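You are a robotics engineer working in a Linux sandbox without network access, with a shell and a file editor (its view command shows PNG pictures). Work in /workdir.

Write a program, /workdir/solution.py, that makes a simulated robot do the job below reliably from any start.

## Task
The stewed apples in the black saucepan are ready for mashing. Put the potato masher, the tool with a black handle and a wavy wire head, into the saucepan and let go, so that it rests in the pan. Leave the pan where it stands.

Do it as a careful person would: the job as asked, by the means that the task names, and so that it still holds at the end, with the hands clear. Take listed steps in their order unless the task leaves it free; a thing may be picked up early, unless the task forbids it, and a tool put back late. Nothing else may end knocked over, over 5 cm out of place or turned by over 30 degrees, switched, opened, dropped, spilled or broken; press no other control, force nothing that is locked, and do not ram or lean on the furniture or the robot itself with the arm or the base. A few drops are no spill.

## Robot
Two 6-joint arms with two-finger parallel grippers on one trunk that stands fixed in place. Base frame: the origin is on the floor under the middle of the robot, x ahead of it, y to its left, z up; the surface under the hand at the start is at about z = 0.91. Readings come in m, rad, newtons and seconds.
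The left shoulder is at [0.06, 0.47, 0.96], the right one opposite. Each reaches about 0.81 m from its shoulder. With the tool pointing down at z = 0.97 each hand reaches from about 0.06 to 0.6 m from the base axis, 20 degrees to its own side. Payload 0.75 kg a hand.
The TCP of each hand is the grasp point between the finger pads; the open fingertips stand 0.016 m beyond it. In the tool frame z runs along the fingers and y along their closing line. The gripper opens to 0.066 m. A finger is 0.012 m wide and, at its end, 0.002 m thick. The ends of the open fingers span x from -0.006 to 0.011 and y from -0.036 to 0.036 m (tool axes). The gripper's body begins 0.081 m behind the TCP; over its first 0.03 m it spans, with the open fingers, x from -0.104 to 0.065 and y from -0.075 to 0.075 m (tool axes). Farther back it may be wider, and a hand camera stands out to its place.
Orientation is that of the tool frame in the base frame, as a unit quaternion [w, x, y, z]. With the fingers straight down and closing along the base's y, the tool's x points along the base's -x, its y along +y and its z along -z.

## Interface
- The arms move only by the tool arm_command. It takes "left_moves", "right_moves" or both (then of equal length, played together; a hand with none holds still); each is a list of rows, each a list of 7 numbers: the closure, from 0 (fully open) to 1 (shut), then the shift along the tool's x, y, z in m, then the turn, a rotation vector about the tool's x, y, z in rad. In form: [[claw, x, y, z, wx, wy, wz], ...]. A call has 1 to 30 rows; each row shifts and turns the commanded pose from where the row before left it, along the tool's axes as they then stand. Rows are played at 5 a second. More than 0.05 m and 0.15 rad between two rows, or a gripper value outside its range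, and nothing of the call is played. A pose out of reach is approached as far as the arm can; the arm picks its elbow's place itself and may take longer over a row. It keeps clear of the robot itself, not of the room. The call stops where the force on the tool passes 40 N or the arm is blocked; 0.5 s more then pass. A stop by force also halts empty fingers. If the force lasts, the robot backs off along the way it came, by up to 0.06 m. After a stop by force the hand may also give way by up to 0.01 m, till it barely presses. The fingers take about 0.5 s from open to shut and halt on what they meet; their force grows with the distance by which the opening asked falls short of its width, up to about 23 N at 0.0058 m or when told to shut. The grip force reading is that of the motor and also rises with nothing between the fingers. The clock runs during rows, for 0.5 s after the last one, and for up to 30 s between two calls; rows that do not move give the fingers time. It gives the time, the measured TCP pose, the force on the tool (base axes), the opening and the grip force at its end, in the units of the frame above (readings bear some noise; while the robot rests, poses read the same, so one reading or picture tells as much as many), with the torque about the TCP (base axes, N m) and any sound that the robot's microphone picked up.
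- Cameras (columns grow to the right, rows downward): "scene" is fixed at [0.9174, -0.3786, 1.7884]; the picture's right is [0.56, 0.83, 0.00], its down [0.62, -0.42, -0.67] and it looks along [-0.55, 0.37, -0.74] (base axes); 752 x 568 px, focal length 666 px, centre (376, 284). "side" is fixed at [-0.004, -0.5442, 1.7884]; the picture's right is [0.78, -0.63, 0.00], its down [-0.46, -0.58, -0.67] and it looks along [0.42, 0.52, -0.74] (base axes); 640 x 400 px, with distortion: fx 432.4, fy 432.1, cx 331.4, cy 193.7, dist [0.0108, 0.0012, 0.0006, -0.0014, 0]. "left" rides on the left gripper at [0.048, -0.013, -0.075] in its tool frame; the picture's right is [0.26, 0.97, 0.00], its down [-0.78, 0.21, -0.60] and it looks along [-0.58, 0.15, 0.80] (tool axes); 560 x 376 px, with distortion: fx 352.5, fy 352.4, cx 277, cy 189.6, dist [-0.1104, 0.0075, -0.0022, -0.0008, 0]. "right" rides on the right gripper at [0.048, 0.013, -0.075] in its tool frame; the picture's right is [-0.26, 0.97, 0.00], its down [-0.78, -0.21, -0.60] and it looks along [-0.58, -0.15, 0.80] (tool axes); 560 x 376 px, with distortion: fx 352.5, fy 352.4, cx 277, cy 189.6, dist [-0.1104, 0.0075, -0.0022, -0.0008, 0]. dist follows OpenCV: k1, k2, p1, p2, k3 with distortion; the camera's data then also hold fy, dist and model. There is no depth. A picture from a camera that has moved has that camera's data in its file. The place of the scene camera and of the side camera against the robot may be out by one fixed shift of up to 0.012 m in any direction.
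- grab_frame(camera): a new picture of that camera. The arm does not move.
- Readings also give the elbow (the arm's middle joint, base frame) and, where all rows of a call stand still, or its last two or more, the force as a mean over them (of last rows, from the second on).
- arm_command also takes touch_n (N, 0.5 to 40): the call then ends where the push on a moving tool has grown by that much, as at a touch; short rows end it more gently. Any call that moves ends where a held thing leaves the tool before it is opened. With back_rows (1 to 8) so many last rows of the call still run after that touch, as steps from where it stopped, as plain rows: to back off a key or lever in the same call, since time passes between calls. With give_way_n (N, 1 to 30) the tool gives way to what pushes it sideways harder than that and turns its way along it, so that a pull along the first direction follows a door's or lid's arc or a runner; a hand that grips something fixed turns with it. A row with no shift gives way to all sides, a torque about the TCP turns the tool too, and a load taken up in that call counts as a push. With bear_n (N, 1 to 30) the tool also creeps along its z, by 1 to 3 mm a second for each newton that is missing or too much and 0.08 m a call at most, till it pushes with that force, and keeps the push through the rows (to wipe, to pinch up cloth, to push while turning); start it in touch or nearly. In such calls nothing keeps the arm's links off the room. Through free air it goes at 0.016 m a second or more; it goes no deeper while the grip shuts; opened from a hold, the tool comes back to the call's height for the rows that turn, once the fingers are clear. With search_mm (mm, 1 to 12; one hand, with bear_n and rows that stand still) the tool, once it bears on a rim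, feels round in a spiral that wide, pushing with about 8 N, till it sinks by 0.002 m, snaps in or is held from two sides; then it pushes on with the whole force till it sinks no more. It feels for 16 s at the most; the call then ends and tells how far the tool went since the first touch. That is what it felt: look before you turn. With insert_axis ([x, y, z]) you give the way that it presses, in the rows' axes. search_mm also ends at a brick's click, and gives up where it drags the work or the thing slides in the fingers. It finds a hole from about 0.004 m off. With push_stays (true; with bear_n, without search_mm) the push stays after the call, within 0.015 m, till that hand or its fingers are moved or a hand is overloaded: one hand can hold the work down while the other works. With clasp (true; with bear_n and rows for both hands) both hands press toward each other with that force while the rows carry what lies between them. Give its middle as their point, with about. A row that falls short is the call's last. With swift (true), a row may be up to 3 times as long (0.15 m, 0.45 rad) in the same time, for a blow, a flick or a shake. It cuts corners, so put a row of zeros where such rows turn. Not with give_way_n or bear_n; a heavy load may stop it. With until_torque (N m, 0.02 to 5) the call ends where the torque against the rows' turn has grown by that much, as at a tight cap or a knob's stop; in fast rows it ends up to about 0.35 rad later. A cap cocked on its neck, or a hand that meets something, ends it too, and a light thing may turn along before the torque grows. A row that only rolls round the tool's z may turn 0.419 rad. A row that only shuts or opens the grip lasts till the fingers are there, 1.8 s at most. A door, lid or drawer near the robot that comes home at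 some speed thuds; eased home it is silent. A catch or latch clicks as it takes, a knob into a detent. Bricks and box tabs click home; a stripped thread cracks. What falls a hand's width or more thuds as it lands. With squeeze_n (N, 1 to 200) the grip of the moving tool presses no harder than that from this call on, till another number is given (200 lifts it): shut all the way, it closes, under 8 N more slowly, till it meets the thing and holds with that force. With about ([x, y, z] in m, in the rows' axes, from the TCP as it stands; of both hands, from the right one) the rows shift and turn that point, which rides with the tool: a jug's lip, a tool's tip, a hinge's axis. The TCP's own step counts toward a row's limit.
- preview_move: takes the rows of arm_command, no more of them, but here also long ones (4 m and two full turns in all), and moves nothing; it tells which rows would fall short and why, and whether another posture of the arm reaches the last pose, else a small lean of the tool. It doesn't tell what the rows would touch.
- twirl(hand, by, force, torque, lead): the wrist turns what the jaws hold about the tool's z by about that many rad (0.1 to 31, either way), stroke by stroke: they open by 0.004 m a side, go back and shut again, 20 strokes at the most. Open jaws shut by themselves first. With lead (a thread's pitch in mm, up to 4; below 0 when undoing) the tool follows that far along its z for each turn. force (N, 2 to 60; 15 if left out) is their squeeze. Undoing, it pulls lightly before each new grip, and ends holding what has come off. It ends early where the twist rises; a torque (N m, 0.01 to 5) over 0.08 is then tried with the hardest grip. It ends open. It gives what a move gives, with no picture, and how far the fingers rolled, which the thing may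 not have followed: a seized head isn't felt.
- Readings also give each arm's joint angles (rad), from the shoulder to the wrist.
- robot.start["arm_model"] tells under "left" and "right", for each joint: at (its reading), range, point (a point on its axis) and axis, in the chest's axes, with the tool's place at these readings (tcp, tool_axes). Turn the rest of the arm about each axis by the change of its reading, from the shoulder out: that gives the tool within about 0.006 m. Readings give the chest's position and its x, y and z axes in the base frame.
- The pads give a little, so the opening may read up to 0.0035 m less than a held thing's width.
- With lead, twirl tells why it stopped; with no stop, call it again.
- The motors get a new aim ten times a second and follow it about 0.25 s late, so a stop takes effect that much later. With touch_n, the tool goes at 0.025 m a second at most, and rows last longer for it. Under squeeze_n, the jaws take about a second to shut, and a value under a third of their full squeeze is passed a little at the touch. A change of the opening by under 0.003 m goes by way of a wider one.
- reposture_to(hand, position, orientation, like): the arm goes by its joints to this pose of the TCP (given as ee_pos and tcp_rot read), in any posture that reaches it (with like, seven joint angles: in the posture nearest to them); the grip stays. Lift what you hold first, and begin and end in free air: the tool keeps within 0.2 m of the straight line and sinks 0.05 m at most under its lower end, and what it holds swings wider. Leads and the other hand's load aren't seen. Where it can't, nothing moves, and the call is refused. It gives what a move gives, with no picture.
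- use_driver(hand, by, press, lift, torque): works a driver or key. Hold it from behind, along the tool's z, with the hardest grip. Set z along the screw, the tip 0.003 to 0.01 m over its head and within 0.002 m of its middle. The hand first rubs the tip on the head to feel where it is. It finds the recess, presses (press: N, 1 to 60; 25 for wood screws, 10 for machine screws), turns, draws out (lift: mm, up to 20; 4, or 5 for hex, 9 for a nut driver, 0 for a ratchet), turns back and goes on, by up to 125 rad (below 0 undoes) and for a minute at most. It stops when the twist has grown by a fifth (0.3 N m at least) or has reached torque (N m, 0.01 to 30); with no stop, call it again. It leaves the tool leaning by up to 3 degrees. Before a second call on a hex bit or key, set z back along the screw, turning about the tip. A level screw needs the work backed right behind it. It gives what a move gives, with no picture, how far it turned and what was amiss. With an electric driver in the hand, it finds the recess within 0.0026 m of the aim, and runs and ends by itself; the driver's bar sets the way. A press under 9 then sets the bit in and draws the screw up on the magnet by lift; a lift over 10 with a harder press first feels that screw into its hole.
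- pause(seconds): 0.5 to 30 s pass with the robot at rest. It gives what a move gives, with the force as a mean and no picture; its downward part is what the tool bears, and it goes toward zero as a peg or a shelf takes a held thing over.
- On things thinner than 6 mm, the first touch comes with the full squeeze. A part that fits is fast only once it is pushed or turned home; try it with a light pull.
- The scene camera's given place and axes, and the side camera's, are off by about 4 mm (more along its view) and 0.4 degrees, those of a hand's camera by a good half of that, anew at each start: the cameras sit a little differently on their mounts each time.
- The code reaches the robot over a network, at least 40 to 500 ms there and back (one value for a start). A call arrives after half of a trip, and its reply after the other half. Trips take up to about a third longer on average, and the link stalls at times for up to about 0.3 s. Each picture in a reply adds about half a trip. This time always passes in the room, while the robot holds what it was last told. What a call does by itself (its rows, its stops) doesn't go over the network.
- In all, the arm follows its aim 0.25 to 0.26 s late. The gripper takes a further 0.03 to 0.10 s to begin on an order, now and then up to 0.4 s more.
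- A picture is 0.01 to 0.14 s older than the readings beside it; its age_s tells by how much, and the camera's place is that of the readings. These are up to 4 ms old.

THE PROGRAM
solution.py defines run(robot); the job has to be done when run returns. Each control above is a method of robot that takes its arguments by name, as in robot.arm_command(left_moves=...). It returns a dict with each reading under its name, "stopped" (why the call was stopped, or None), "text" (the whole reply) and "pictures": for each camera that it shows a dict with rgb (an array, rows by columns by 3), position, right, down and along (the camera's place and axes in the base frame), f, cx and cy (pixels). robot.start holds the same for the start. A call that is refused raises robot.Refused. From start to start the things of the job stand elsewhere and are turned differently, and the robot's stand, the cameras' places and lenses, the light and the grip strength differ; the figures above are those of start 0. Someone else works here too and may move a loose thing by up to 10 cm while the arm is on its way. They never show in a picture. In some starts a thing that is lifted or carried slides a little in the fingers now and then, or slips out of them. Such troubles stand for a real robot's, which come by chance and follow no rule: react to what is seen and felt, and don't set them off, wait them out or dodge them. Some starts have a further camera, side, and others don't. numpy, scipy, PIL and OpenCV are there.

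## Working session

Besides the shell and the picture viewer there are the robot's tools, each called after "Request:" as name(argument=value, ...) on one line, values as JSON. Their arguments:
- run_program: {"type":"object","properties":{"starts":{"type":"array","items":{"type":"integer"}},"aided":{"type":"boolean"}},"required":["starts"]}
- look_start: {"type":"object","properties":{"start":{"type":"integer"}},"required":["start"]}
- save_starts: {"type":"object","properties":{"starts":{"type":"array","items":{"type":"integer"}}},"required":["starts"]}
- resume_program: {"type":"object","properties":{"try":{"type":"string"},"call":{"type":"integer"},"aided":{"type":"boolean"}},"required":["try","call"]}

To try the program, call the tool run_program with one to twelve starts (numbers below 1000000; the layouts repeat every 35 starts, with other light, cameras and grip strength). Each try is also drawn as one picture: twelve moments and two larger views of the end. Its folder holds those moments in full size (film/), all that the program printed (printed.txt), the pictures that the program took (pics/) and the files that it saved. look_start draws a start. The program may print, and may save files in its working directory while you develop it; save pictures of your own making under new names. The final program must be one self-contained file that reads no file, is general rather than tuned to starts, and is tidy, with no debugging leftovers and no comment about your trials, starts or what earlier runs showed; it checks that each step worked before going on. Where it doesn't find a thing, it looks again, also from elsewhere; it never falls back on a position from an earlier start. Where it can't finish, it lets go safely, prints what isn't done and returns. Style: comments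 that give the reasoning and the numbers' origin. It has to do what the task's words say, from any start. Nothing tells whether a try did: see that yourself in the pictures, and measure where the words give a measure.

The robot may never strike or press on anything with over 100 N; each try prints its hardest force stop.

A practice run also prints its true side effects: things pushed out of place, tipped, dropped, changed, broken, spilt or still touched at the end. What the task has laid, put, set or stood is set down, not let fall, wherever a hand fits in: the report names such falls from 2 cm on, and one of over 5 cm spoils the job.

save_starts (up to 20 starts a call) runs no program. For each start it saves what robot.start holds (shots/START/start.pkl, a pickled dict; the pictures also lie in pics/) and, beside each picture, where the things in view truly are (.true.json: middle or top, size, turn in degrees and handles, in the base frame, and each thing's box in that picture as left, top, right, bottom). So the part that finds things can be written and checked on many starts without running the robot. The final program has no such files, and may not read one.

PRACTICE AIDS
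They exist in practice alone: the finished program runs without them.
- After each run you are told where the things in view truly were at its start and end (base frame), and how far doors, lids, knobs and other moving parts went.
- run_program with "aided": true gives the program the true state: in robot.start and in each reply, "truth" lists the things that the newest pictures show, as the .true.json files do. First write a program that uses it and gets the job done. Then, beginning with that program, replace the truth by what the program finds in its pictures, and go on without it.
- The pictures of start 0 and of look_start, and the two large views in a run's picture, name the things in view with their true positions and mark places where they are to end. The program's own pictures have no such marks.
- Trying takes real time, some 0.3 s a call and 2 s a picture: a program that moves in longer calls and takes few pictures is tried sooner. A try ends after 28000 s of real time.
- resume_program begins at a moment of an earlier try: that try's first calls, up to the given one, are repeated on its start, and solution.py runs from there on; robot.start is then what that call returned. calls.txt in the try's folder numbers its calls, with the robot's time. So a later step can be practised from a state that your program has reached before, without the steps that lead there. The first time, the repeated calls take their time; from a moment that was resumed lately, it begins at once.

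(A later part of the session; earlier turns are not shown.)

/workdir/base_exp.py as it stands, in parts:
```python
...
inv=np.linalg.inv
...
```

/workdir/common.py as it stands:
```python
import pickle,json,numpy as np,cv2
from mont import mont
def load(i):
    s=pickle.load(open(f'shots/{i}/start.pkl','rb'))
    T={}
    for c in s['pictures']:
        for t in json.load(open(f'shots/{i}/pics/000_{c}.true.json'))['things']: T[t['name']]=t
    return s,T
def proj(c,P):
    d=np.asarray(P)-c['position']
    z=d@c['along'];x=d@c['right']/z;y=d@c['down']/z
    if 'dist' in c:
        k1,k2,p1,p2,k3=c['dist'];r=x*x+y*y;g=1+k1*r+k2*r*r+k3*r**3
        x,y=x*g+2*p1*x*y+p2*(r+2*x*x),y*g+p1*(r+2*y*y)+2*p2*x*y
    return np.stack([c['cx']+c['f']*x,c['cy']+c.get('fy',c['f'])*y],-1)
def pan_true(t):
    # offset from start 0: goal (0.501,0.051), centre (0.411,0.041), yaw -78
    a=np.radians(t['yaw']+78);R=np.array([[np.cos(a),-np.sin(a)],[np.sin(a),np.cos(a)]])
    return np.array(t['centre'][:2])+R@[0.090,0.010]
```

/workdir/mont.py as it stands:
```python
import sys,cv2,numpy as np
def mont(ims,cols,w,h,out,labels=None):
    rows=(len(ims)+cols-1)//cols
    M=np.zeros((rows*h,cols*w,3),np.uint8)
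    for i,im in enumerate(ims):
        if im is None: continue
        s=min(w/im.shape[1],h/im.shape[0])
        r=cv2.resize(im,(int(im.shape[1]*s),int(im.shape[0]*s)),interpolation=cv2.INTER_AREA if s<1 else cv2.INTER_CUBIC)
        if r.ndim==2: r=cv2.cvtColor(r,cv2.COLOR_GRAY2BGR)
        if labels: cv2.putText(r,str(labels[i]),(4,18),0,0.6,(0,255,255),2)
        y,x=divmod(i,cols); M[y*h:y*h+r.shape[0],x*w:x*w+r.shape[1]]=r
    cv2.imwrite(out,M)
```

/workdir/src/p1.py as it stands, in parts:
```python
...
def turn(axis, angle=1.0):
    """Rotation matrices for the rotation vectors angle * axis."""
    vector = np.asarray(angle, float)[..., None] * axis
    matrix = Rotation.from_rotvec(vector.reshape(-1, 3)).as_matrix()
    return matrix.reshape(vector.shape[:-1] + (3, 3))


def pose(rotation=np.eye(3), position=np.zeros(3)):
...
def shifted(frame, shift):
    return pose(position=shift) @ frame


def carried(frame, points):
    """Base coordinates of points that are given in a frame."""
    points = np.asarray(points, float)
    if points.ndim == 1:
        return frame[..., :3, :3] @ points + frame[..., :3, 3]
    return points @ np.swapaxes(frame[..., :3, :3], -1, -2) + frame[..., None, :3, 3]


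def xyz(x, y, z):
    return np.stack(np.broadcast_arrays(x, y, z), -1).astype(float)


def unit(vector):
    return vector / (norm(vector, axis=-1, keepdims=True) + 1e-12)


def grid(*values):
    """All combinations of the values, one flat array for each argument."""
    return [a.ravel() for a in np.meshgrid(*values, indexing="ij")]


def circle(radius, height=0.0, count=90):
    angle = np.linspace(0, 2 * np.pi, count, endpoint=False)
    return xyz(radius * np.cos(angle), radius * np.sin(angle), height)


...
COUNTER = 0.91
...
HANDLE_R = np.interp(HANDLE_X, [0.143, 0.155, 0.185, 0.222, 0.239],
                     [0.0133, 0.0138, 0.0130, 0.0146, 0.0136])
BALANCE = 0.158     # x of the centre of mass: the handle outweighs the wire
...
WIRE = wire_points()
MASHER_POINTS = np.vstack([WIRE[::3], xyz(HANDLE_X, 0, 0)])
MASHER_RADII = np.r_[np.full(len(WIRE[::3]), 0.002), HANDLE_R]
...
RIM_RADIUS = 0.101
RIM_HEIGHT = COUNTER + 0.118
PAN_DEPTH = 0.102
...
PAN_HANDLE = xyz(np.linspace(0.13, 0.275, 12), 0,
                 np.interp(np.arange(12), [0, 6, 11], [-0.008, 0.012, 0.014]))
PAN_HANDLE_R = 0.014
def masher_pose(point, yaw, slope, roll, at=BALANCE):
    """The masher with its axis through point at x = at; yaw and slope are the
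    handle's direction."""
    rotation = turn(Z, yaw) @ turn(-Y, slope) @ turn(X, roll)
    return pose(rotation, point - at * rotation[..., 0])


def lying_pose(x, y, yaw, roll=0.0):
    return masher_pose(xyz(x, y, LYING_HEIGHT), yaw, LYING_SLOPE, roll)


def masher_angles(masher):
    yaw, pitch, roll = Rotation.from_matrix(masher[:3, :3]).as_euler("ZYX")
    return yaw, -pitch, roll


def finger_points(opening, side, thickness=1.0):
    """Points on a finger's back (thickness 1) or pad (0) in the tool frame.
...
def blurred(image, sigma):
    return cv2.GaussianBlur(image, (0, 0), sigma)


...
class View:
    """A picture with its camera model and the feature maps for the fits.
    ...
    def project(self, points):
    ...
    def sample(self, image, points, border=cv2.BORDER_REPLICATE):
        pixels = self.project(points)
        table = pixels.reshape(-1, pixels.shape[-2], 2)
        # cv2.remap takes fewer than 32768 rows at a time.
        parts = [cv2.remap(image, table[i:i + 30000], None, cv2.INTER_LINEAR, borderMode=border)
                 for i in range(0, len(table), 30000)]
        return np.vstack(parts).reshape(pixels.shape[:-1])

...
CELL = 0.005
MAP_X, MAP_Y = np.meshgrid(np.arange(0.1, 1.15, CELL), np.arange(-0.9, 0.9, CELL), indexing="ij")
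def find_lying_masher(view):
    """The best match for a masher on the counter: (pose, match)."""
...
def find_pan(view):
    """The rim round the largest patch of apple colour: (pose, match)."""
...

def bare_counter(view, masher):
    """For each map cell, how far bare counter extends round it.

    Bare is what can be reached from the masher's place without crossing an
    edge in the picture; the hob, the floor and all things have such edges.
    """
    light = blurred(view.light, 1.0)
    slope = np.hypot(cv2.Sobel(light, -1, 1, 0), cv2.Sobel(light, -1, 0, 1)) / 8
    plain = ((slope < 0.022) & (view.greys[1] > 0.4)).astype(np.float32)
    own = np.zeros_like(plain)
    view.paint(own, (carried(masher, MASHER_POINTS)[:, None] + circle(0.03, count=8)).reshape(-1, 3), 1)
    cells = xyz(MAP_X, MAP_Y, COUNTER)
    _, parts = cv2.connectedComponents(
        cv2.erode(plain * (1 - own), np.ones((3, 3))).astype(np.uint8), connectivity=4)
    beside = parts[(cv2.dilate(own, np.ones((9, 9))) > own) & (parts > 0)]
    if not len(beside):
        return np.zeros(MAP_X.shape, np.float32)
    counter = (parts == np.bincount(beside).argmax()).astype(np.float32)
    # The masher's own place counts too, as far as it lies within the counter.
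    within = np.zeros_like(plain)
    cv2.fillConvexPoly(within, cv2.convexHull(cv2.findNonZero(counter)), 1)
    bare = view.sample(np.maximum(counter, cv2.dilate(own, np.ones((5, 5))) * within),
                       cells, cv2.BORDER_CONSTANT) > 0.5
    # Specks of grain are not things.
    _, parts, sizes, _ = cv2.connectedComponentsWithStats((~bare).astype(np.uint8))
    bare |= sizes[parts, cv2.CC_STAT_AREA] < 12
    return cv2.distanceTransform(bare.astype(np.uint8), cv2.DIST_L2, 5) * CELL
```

View /workdir/v/z.png

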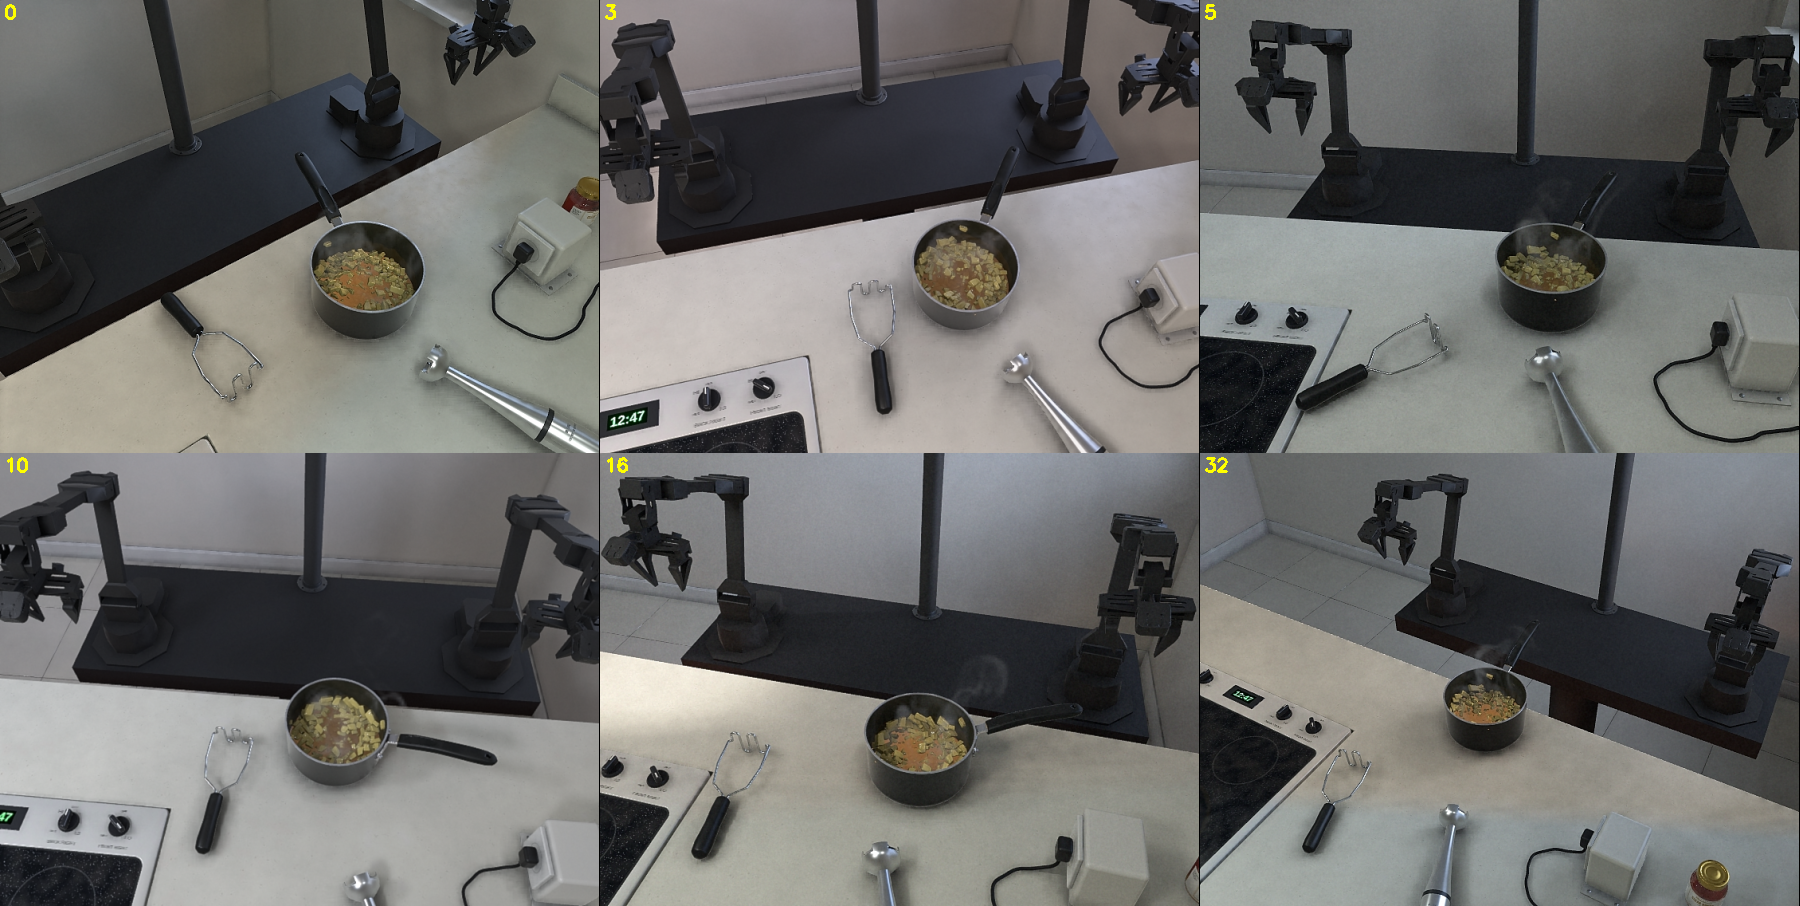

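View /workdir/v/y.png

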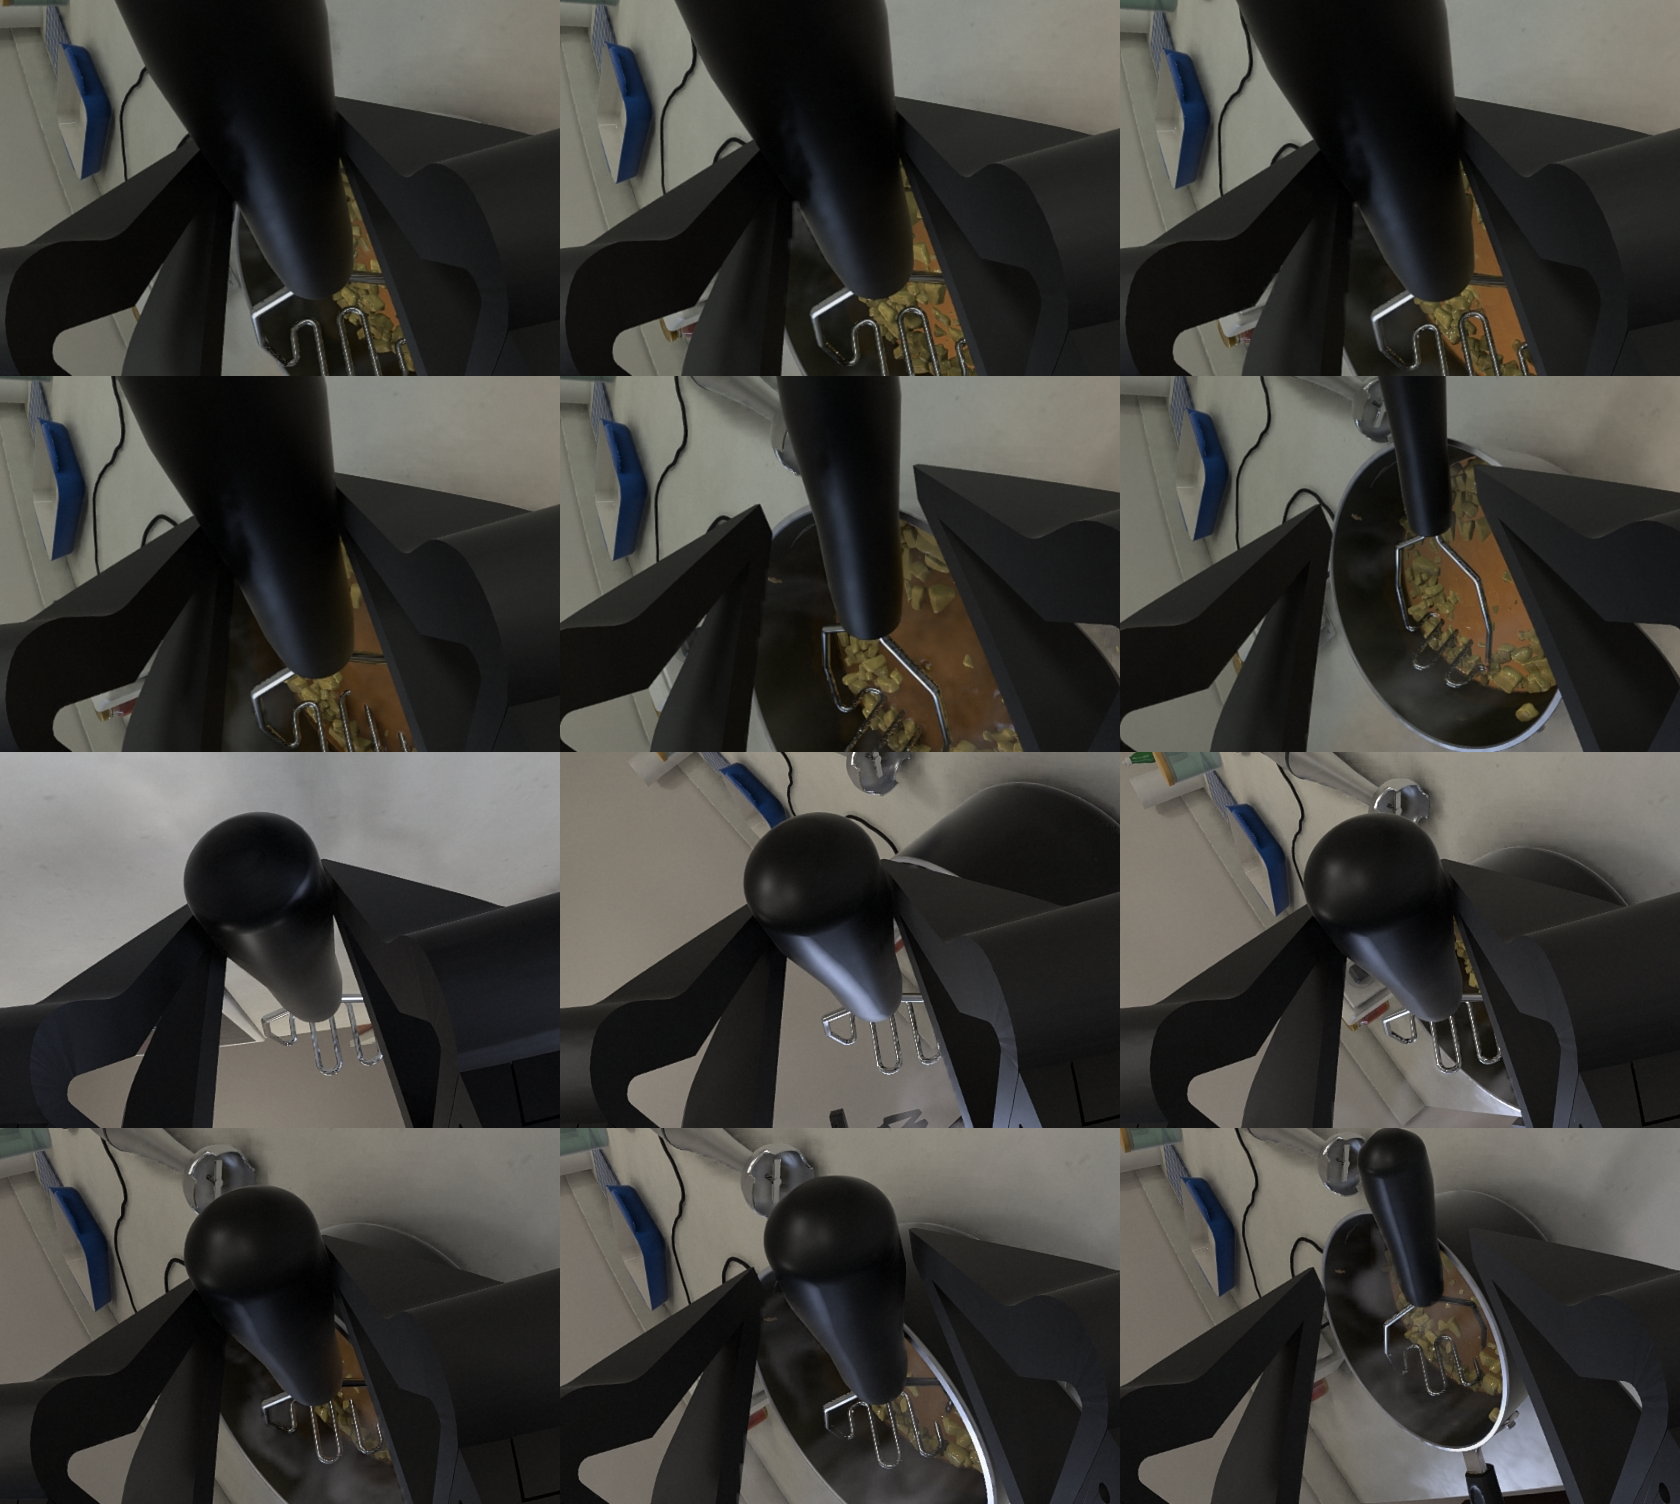

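```bash
cd /workdir; cat > src/p2.py <<'EOF'


# ------------------------------------------------------------------ the arms
# Link lengths and joint ranges are those of robot.start["arm_model"].

SHOULDERS = {"right": np.array([0.06, -0.47, 0.96]), "left": np.array([0.06, 0.47, 0.96])}
UPPER_ARM, FOREARM, WRIST_TO_TCP = 0.3058, 0.300, 0.200
FULL_OPENING = 0.066

# Balls (x, y, z, radius) in the tool frame that cover the hand behind the
# fingers: their rail, the housing, the camera and the wrist.
HAND_BALLS = np.array(
    [(x, y, -0.093, 0.012) for x in (-0.02, 0.02) for y in np.linspace(-0.065, 0.065, 5)]
    + [(-0.08, 0, -0.107, 0.028), (0.045, -0.012, -0.09, 0.023), (0.045, 0.012, -0.09, 0.023),
       (0, 0, -0.14, 0.04), (0, 0, -0.2, 0.04)])
FOREARM_RADIUS = 0.03


def joints(tool, hand):
    """Waist, upper arm from upright, elbow from straight and the three wrist
    angles, elbow up and wrist bent down as at the start."""
    wrist = carried(tool, -WRIST_TO_TCP * Z) - SHOULDERS[hand]
    x, y, z = np.moveaxis(wrist, -1, 0)
    cosine = (x * x + y * y + z * z - UPPER_ARM ** 2 - FOREARM ** 2) / (2 * UPPER_ARM * FOREARM)
    waist, elbow = np.arctan2(y, x), np.arccos(np.clip(cosine, -1, 1))
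    upper = np.arctan2(np.hypot(x, y), z) - np.arctan2(
        FOREARM * np.sin(elbow), UPPER_ARM + FOREARM * np.cos(elbow))
    rest = turn(-Y, upper + elbow) @ turn(-Z, waist) @ tool[..., :3, :3]
    return np.stack([waist, upper, elbow,
                     np.arctan2(rest[..., 1, 2], rest[..., 0, 2]),
                     np.arccos(np.clip(rest[..., 2, 2], -1, 1)),
                     np.arctan2(rest[..., 2, 1], -rest[..., 2, 0])], -1)


def elbow_place(angles, hand):
    upper_arm = turn(Z, angles[..., 0]) @ turn(Y, angles[..., 1])
    return SHOULDERS[hand] + UPPER_ARM * upper_arm[..., 2]


def tool_pose(angles, hand):
    waist, upper, elbow, twist, bend, roll = np.moveaxis(angles, -1, 0)
    forearm = turn(Z, waist) @ turn(Y, upper + elbow)
    tool = forearm @ turn(Z, twist) @ turn(Y, bend) @ turn(Z, roll)
    return pose(tool, elbow_place(angles, hand) + FOREARM * forearm[..., 2]
                + WRIST_TO_TCP * tool[..., 2])


def raised(tool, hand, height):
    """The tool swung up by the shoulder alone, which needs no more reach."""
    out = (tool[..., :3, 3] - SHOULDERS[hand]) * (1, 1, 0)
    swing = turn(unit(np.cross(out, Z)), height / norm(out, axis=-1))
    return pose(swing, SHOULDERS[hand]) @ shifted(tool, -SHOULDERS[hand])


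def arm_balls(tool, hand):
    """Centres and radii of balls that cover the hand and the forearm."""
    centres = carried(tool, HAND_BALLS[:, :3])
    wrist, elbow = centres[..., -1:, :], elbow_place(joints(tool, hand), hand)[..., None, :]
    forearm = wrist + np.linspace(0.15, 1, 7)[:, None] * (elbow - wrist)
    return np.concatenate([centres, forearm], -2), np.r_[HAND_BALLS[:, 3], [FOREARM_RADIUS] * 7]


def both_fingers(opening):
    return np.vstack([finger_points(opening, side) for side in (-1, 1)])


# ------------------------------------------------------------------ planning

GRASP_OPENING = 0.056       # 14 mm to spare on each side of the handle
RELEASE_OPENING = 0.040     # frees the handle without reaching to the rim
CLUTTER = COUNTER + 0.07    # top of the knobs and tools that lie about
# The head's middle lies this far beyond the pan's. At 0.075 it meets the wall,
# and under 0.04 the balance point is outside the rim.
HEAD_OFFSET = 0.066


def cost(value, easy, limit):
    """Nothing up to easy, rising to 1 at the limit and infinite beyond it."""
    share = np.maximum((value - easy) / (limit - easy), 0)
    return np.where(share > 1, np.inf, share ** 2)


def posture_cost(tool, hand):
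    """The limits leave about 0.1 rad of each joint's range for corrections.
    They also keep the elbow and the wrist from straightening, where the arm
    loses a direction of movement and its force reading runs wild."""
    _, upper, elbow, twist, bend, roll = np.moveaxis(joints(tool, hand), -1, 0)
    return (cost(upper, 1.15, 1.35) + cost(elbow, 0.85, 0.5) + cost(elbow, 2.1, 2.5)
            + cost(abs(twist), 1.4, 2.6) + cost(bend, 0.55, 0.2) + cost(bend, 1.9, 2.12)
            + cost(abs(roll), 2.2, 2.9))


def gap_to_pan(points, pan):
    """Distance of points from the pan's wall, floor and handle."""
    x, y, z = np.moveaxis(carried(inv(pan), points), -1, 0)
    out = np.hypot(x, y) - RIM_RADIUS
    wall = np.hypot(out, np.maximum(z, 0)) - 0.002
    floor = np.where(out < 0, z + PAN_DEPTH, np.inf)
    along = np.clip(x, RIM_RADIUS + PAN_HANDLE_R, PAN_HANDLE[-1, 0])
    height = np.interp(along, PAN_HANDLE[:, 0], PAN_HANDLE[:, 2])
    handle = np.sqrt((x - along) ** 2 + y ** 2 + (z - height) ** 2) - PAN_HANDLE_R
    return np.minimum(np.minimum(wall, floor), handle)


@dataclass
class Scene:
    masher: np.ndarray
    pan: np.ndarray
    bare: np.ndarray        # as from bare_counter

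    def bare_round(self, points):
        cell = np.round((points[..., :2] - (MAP_X[0, 0], MAP_Y[0, 0])) / CELL).astype(int)
        cell = np.clip(cell, 0, np.array(MAP_X.shape) - 1)
        return self.bare[cell[..., 0], cell[..., 1]]

    def headroom(self, points):
        """Height over the counter or over whatever may lie on it."""
        return points[..., 2] - np.where(self.bare_round(points) > 0, COUNTER, CLUTTER)


def reach_cost(tool, hand, scene, opening):
    """Cost of the posture and of coming near the pan and the counter."""
    total = posture_cost(tool, hand)
    possible = np.isfinite(total)
    tool = tool[possible]
    centres, radii = arm_balls(tool, hand)
    fingers = carried(tool, both_fingers(opening))
    total[possible] += (
        cost(gap_to_pan(fingers, scene.pan).min(-1), 0.010, 0.002)
        + cost((gap_to_pan(centres, scene.pan) - radii).min(-1), 0.04, 0.012)
        + cost((centres[..., 2] - radii).min(-1) - COUNTER, 0.04, 0.02)
        + cost((scene.headroom(centres) - radii).min(-1), 0.01, -0.05))
    return total


def make_grips():
    """Tool poses at the balance point, in the frame of a masher that isn't
    rolled, and their costs.

    The fingers close across the handle. They may lean along it (towards the
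    head if positive) and a little to its side, with the camera either way.
    """
    lean, tilt, camera = grid(radians(np.arange(-50, 35, 8)), radians(np.arange(-30, 31, 10)), [1, -1])
    down = turn(Z, np.pi / 2 * (1 - camera)) @ turn(X, np.pi)
    grips = pose(turn(X, tilt) @ turn(Y, lean) @ down, BALANCE * X)
    balls = carried(grips, HAND_BALLS[:, :3])[:, :, None]
    gaps = norm(balls - MASHER_POINTS, axis=-1) - MASHER_RADII - HAND_BALLS[:, 3:]
    costs = cost(abs(tilt), 0, radians(31)) + cost(gaps.min((1, 2)), 0.02, 0.004)
    return grips[np.isfinite(costs)], costs[np.isfinite(costs)]


GRIPS, GRIP_COSTS = make_grips()


def unrolled(masher):
    along = masher[..., :3, 0]
    across = unit(np.cross(Z, along))
    return pose(np.stack([along, across, np.cross(along, across)], -1), masher[..., :3, 3])


def hover_pose(tool, hand):
    """Above a grip and back towards the camera, which then sees the masher."""
    return raised(tool @ pose(position=(0.02, 0, -0.04)), hand, 0.06)


def grip_costs(masher, hand, scene):
    """Cost of taking up or laying down the masher with each of GRIPS."""
    tool = unrolled(masher)[..., None, :, :] @ GRIPS
    return (GRIP_COSTS + reach_cost(tool, hand, scene, GRASP_OPENING)
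            + 0.3 * posture_cost(hover_pose(tool, hand), hand))


def make_releases():
    """Poses of the masher in the pan's frame at which to let go, and costs.

    The head is 6 mm over the floor. The handle is as close over the rim, or up
    to 16 mm where a finger needs the room.
    """
    bearing, roll, gap = grid(radians(np.arange(30, 331, 10)), radians(np.arange(-70, 71, 10)),
                              [0.006, 0.011, 0.016, 0.021])
    lowest = carried(masher_pose(np.zeros(3), 0, radians(28), roll, at=0), WIRE)[..., 2].min(-1)
    head = xyz(-HEAD_OFFSET * np.cos(bearing), -HEAD_OFFSET * np.sin(bearing),
               -PAN_DEPTH + 0.008 - lowest)
    run, rise = HEAD_OFFSET + RIM_RADIUS, -head[:, 2]
    slope = np.arctan2(rise, run) + (HANDLE_R.min() + gap) / np.hypot(rise, run)
    costs = cost(gap, 0.004, 0.022) + cost(abs(roll), 0.2, 1.6) + cost(np.cos(bearing), 0.5, 0.9)
    return masher_pose(head, bearing, slope, roll, at=0), costs


RELEASES, RELEASE_COSTS = make_releases()
# Drawn back and up from its release by this much, in its own frame, the head
# is 0.04 from the wall and can pass up or down.
ENTRY = 0.035


def entry_pose(masher):
    return shifted(masher, ENTRY * masher[..., :3, 0] + 0.012 * Z)


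def release_costs(grip, hand, scene):
    """Cost of each of RELEASES for a tool at grip in the masher's frame."""
    masher = scene.pan @ RELEASES
    return (RELEASE_COSTS + reach_cost(masher @ grip, hand, scene, RELEASE_OPENING)
            + 0.3 * posture_cost(entry_pose(masher) @ grip, hand))


def parking_spots(scene):
    """Lying poses on bare counter within the arms' reach, and their costs."""
    spots = lying_pose(*grid(np.arange(0.25, 0.7, 0.025), np.arange(-0.5, 0.3, 0.025),
                             radians(np.arange(0, 360, 15))))
    points = carried(spots, MASHER_POINTS)
    costs = (cost((scene.bare_round(points) - MASHER_RADII).min(-1), 0.04, 0.01)
             + cost((gap_to_pan(points, scene.pan) - MASHER_RADII).min(-1), 0.06, 0.03)
             + 0.5 * norm(carried(spots, BALANCE * X) - carried(scene.masher, BALANCE * X), axis=-1))
    # It must also be free to come straight down, past the pan's handle.
    points[..., 2] = RIM_HEIGHT
    costs += cost((gap_to_pan(points, scene.pan) - MASHER_RADII).min(-1), 0.05, 0.025)
    return spots[np.isfinite(costs)], costs[np.isfinite(costs)]


@dataclass
class Plan:
    cost: float
    hand: str
    grip: np.ndarray
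    parking: np.ndarray = None      # None: straight into the pan


def make_plan(scene, detour):
    """The cheapest way on; parking the masher first costs detour on top."""
    taking = {hand: grip_costs(scene.masher, hand, scene) for hand in SHOULDERS}
    placing = {hand: np.array([release_costs(grip, hand, scene).min() for grip in GRIPS])
               for hand in SHOULDERS}
    plans = []
    for hand in SHOULDERS:
        costs = taking[hand] + placing[hand]
        plans.append(Plan(costs.min(), hand, GRIPS[costs.argmin()]))
    spots, spot_costs = parking_spots(scene)
    if len(spots) and min(plan.cost for plan in plans) > detour:
        at_spots = {hand: grip_costs(spots, hand, scene) for hand in SHOULDERS}
        onward = np.min([(at_spots[hand] + placing[hand]).min(-1) for hand in SHOULDERS], 0)
        for hand in SHOULDERS:
            costs = taking[hand] + at_spots[hand] + (spot_costs + onward)[:, None]
            spot, grip = np.unravel_index(costs.argmin(), costs.shape)
            plans.append(Plan(costs.min() + detour, hand, GRIPS[grip], spots[spot]))
    return min(plans, key=lambda plan: plan.cost)
EOF
cat > t3.py <<'EOF'
# cache scenes seen by scene camera
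import sys,time,os
from common import *
exec(open('src/p1.py').read())
def job(i):
    s,T=load(i);v=View(s['pictures']['scene']);M,sc=find_lying_masher(v);P,ps=find_pan(v)
    P=pose(turn(Z,radians(T['saucepan']['yaw']-112)),P[:3,3])
    return M,P,bare_counter(v,M),s['chest position']
if __name__=='__main__':
    from multiprocessing import Pool
    R=Pool(2).map(job,range(40));pickle.dump(R,open('scenes.pkl','wb'))
    print(np.ptp([r[3] for r in R],axis=0))
    ims=[]
    for i,r in enumerate(R):
        s,T=load(i);c=s['pictures']['scene'];v=View(c);px=v.project(xyz(MAP_X,MAP_Y,COUNTER))
        im=cv2.remap(c['rgb'][...,::-1].copy(),px,None,1);im[r[2]>0,1]=230
        ims.append(im[:170,50:310][::-1,::-1].copy())
    mont(ims,7,260,170,'v/z.png',list(range(40)))
EOF
export OMP_NUM_THREADS=1 OPENBLAS_NUM_THREADS=1; time python t3.py
```

```text
[0.0004 0.0003 0.0005]
real	0m36.209s
user	1m1.002s
sys	0m5.859s
```

View /workdir/v/z.png

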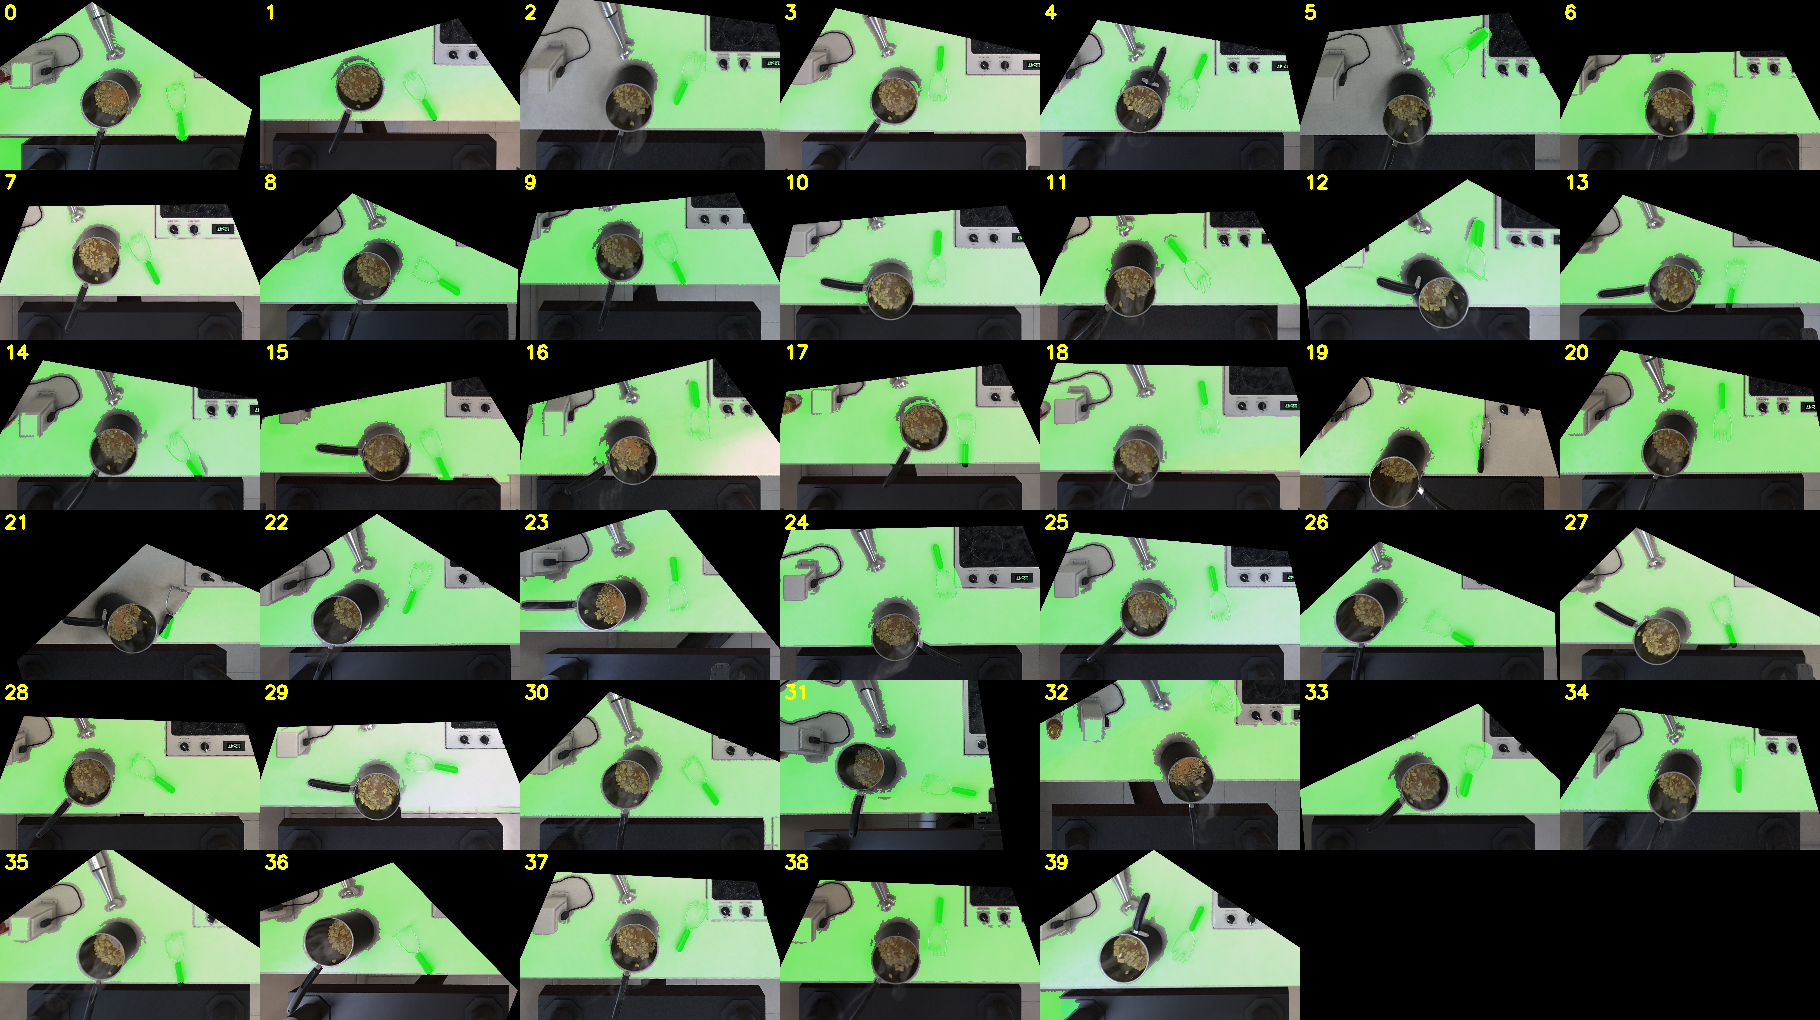

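```bash
cd /workdir; python - <<'EOF'
s=open('src/p1.py').read()
i=s.index('def bare_counter')
s=s[:i]+'''def extent(area):
    """For each cell of a map, how far the area extends round it."""
    return cv2.distanceTransform(area.astype(np.uint8), cv2.DIST_L2, 5) * CELL


def bare_counter(view, masher):
    """For each map cell, how far bare counter extends round it.

    Bare is what can be reached from the masher's place without crossing an
    edge in the picture; the hob, the floor and all things have such edges.
    """
    light = blurred(view.light, 1.0)
    slope = np.hypot(cv2.Sobel(light, -1, 1, 0), cv2.Sobel(light, -1, 0, 1)) / 8
    plain = cv2.erode(((slope < 0.022) & (view.greys[1] > 0.4)).astype(np.float32), np.ones((3, 3)))
    cells = xyz(MAP_X, MAP_Y, COUNTER)
    plain = view.sample(plain, cells, cv2.BORDER_CONSTANT) > 0.9
    # The masher's place takes in its shadow.
    own = norm(cells[:, :, None, :2] - carried(masher, MASHER_POINTS)[:, :2], axis=-1).min(-1) < 0.04
    _, parts = cv2.connectedComponents((extent(plain & ~own) > 0.008).astype(np.uint8), connectivity=4)
    # Strips under 0.11 wide, like the hob's panel, are not counter.
    wide = np.intersect1d(parts[extent(~own) < 0.03], parts[extent(plain & ~own) > 0.055])
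    counter = np.isin(parts, wide)
    # The masher's place counts too, as far as counter encloses it.
    enclosed = extent(extent(~counter) < 0.15) > 0.145
    bare = (extent(~counter) < 0.008) | (enclosed & (extent(~own) < 0.008))
    # Specks of grain are not things.
    _, parts, sizes, _ = cv2.connectedComponentsWithStats((~bare).astype(np.uint8))
    return extent(bare | (sizes[parts, cv2.CC_STAT_AREA] < 16))
'''
open('src/p1.py','w').write(s)
EOF
cat > t4.py <<'EOF'
import sys,time,os
from common import *
exec(open('src/p1.py').read()+open('src/p2.py').read())
np.set_printoptions(precision=2,suppress=True,linewidth=200)
R=pickle.load(open('scenes.pkl','rb'))
def gd(g):
    z=g[:3,2];return 'lean %3.0f tilt %3.0f cam %2.0f'%(np.degrees(np.arcsin(-z[0])),np.degrees(np.arctan2(z[1],-z[2])),np.sign(g[0,0]))
def rd(g,h,sc):
    c=release_costs(g,h,sc);i=c.argmin();return 'rel %.2f ang %s gap %d'%(c[i],np.degrees(masher_angles(sc.pan@RELEASES[i])).round(),i%4)
def job(i):
    sc=Scene(*R[i][:3]);t=time.process_time();p=make_plan(sc,1.0);t=time.process_time()-t
    o='%2d %.1fs %.2f %s %s '%(i,t,p.cost,p.hand,gd(p.grip))
    if p.parking is not None:
        sc=replace(sc,masher=p.parking);q=make_plan(sc,100)
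        o+='park %s %4.0f -> %.2f %s %s '%(carried(p.parking,BALANCE*X)[:2],np.degrees(masher_angles(p.parking)[0]),q.cost,q.hand,gd(q.grip))+rd(q.grip,q.hand,sc)
    else:o+=rd(p.grip,p.hand,sc)
    return o,p.parking
if __name__=='__main__':
    from multiprocessing import Pool
    print(len(GRIPS),len(RELEASES))
    O=Pool(2).map(job,range(35));ims=[]
    for i,(o,pk) in enumerate(O):
        print(o);r=R[i]
        s,T=load(i);c=s['pictures']['scene'];v=View(c);px=v.project(xyz(MAP_X,MAP_Y,COUNTER))
        im=cv2.remap(c['rgb'][...,::-1].copy(),px,None,1);im[r[2]>0,1]=230
        if pk is not None:
            for q in carried(pk,MASHER_POINTS): cv2.circle(im,(int((q[1]+.9)/CELL),int((q[0]-.1)/CELL)),1,(0,0,255),-1)
        ims.append(im[:170,50:310][::-1,::-1].copy())
    mont(ims,7,260,170,'v/z.png',list(range(40)))
EOF
export OMP_NUM_THREADS=1 OPENBLAS_NUM_THREADS=1; python t3.py; time python t4.py
```

```text
[0.0004 0.0003 0.0005]
138 1860
 0 2.6s 1.51 right lean  22 tilt  10 cam  1 rel 1.40 ang [-70.  31.  40.] gap 2
 1 2.3s 1.76 right lean -18 tilt  -0 cam  1 park [ 0.43 -0.07]  105 -> 0.70 left lean  30 tilt  -0 cam  1 rel 0.53 ang [ 96.  29. -20.] gap 1
 2 3.0s 2.41 right lean  30 tilt  -0 cam  1 rel 2.41 ang [-76.  31.  60.] gap 3
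 3 2.3s 2.88 right lean -42 tilt  10 cam -1 park [ 0.35 -0.12]  105 -> 0.97 left lean  30 tilt -10 cam  1 rel 0.70 ang [ 83.  31. -20.] gap 2
 4 2.5s 2.23 right lean -42 tilt  10 cam -1 park [ 0.35 -0.1 ]  105 -> 0.24 left lean  30 tilt  -0 cam  1 rel 0.23 ang [138.  28.  -0.] gap 0
 5 3.0s inf right lean -50 tilt -20 cam -1 rel inf ang [-174.   25.  -70.] gap 0
 6 2.0s 1.48 left lean  22 tilt  20 cam -1 rel 0.29 ang [-139.   29.   10.] gap 1
 7 2.0s 1.97 right lean   6 tilt -10 cam  1 park [ 0.43 -0.07]  120 -> 0.73 left lean  30 tilt  -0 cam  1 rel 0.68 ang [ 97.  30. -30.] gap 2
 8 2.0s 1.33 right lean  30 tilt   0 cam -1 rel 1.28 ang [-77.  32.  50.] gap 3
 9 1.7s 2.81 right lean  -2 tilt -10 cam  1 park [ 0.45 -0.07]  105 -> 1.27 left lean  30 tilt -10 cam  1 rel 0.84 ang [104.  31. -20.] gap 2
10 2.8s 2.09 right lean -42 tilt   0 cam -1 park [ 0.43 -0.2 ]  105 -> 1.02 right lean  30 tilt   0 cam -1 rel 0.98 ang [-165.   29.  -40.] gap 2
11 2.4s 1.12 right lean -34 tilt   0 cam -1 park [ 0.4  -0.07]  120 -> 0.01 left lean  30 tilt  -0 cam  1 rel 0.01 ang [-172.   28.    0.] gap 0
12 1.3s 0.62 right lean -42 tilt   0 cam -1 rel 0.62 ang [19. 28.  0.] gap 0
13 1.4s 0.68 right lean  14 tilt   0 cam -1 rel 0.64 ang [-58.  31.  40.] gap 2
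14 2.4s 1.52 right lean  14 tilt  -0 cam  1 rel 1.48 ang [-59.  32.  50.] gap 3
15 1.3s 0.82 right lean  14 tilt  -0 cam  1 rel 0.79 ang [-60.  31.  40.] gap 2
16 2.4s 2.52 right lean -42 tilt   0 cam -1 park [ 0.4  -0.12]  150 -> 1.25 left lean  30 tilt  20 cam  1 rel 0.03 ang [170.  27. -20.] gap 0
17 1.4s 1.26 right lean  14 tilt  10 cam -1 rel 1.09 ang [-76.  29.  30.] gap 1
18 3.8s 1.45 right lean -42 tilt   0 cam -1 park [ 0.38 -0.1 ]  120 -> 0.04 left lean  30 tilt  -0 cam  1 rel 0.01 ang [96. 28.  0.] gap 0
19 3.1s 1.28 right lean  14 tilt   0 cam -1 rel 1.21 ang [168.  29. -50.] gap 2
20 2.2s 2.40 right lean -42 tilt   0 cam -1 park [ 0.35 -0.12]  105 -> 0.65 left lean  30 tilt -10 cam  1 rel 0.39 ang [ 96.  30. -10.] gap 1
21 1.5s 1.34 right lean  14 tilt -10 cam -1 rel 1.18 ang [170.  29. -40.] gap 2
22 3.5s 1.18 right lean  30 tilt  -0 cam  1 park [ 0.4  -0.07]  150 -> 0.11 left lean  30 tilt  -0 cam  1 rel 0.04 ang [105.  28.   0.] gap 0
23 2.0s 1.82 right lean -42 tilt   0 cam -1 park [ 0.4 -0.1]  105 -> 0.31 left lean  30 tilt -10 cam  1 rel 0.02 ang [148.  28.  10.] gap 0
24 2.8s 2.74 right lean -42 tilt  20 cam -1 rel 0.65 ang [ 80.  29. -20.] gap 1
25 3.1s 1.60 right lean -34 tilt   0 cam -1 park [ 0.38 -0.1 ]  120 -> 0.47 left lean  30 tilt  -0 cam  1 rel 0.39 ang [-171.   29.   20.] gap 1
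26 2.7s 1.04 right lean -26 tilt  -0 cam  1 park [ 0.35 -0.1 ]  105 -> 0.02 left lean  30 tilt  -0 cam  1 rel 0.01 ang [120.  28.   0.] gap 0
27 2.6s 1.03 right lean  14 tilt  10 cam -1 rel 0.81 ang [-45.  31.  30.] gap 2
28 2.9s 1.09 right lean  30 tilt  -0 cam  1 park [ 0.43 -0.02]  165 -> 0.01 left lean  30 tilt  -0 cam  1 rel 0.01 ang [-163.   28.    0.] gap 0
29 1.2s 0.89 right lean  30 tilt   0 cam -1 rel 0.85 ang [-175.   29.  -40.] gap 2
30 3.0s 1.74 right lean  22 tilt  -0 cam  1 rel 1.74 ang [-73.  31.  50.] gap 2
31 2.2s 1.10 right lean -26 tilt  -0 cam  1 park [ 0.38 -0.07]  105 -> 0.01 left lean  30 tilt  -0 cam  1 rel 0.01 ang [117.  28.   0.] gap 0
32 1.5s inf right lean -50 tilt -20 cam -1 rel inf ang [-148.   25.  -70.] gap 0
33 2.5s 1.46 right lean  22 tilt   0 cam -1 rel 1.46 ang [-176.   29.  -50.] gap 2
34 3.0s 1.36 right lean  22 tilt  10 cam -1 rel 1.24 ang [-73.  31.  40.] gap 2
real	0m58.531s
user	1m30.053s
sys	0m13.511s
```

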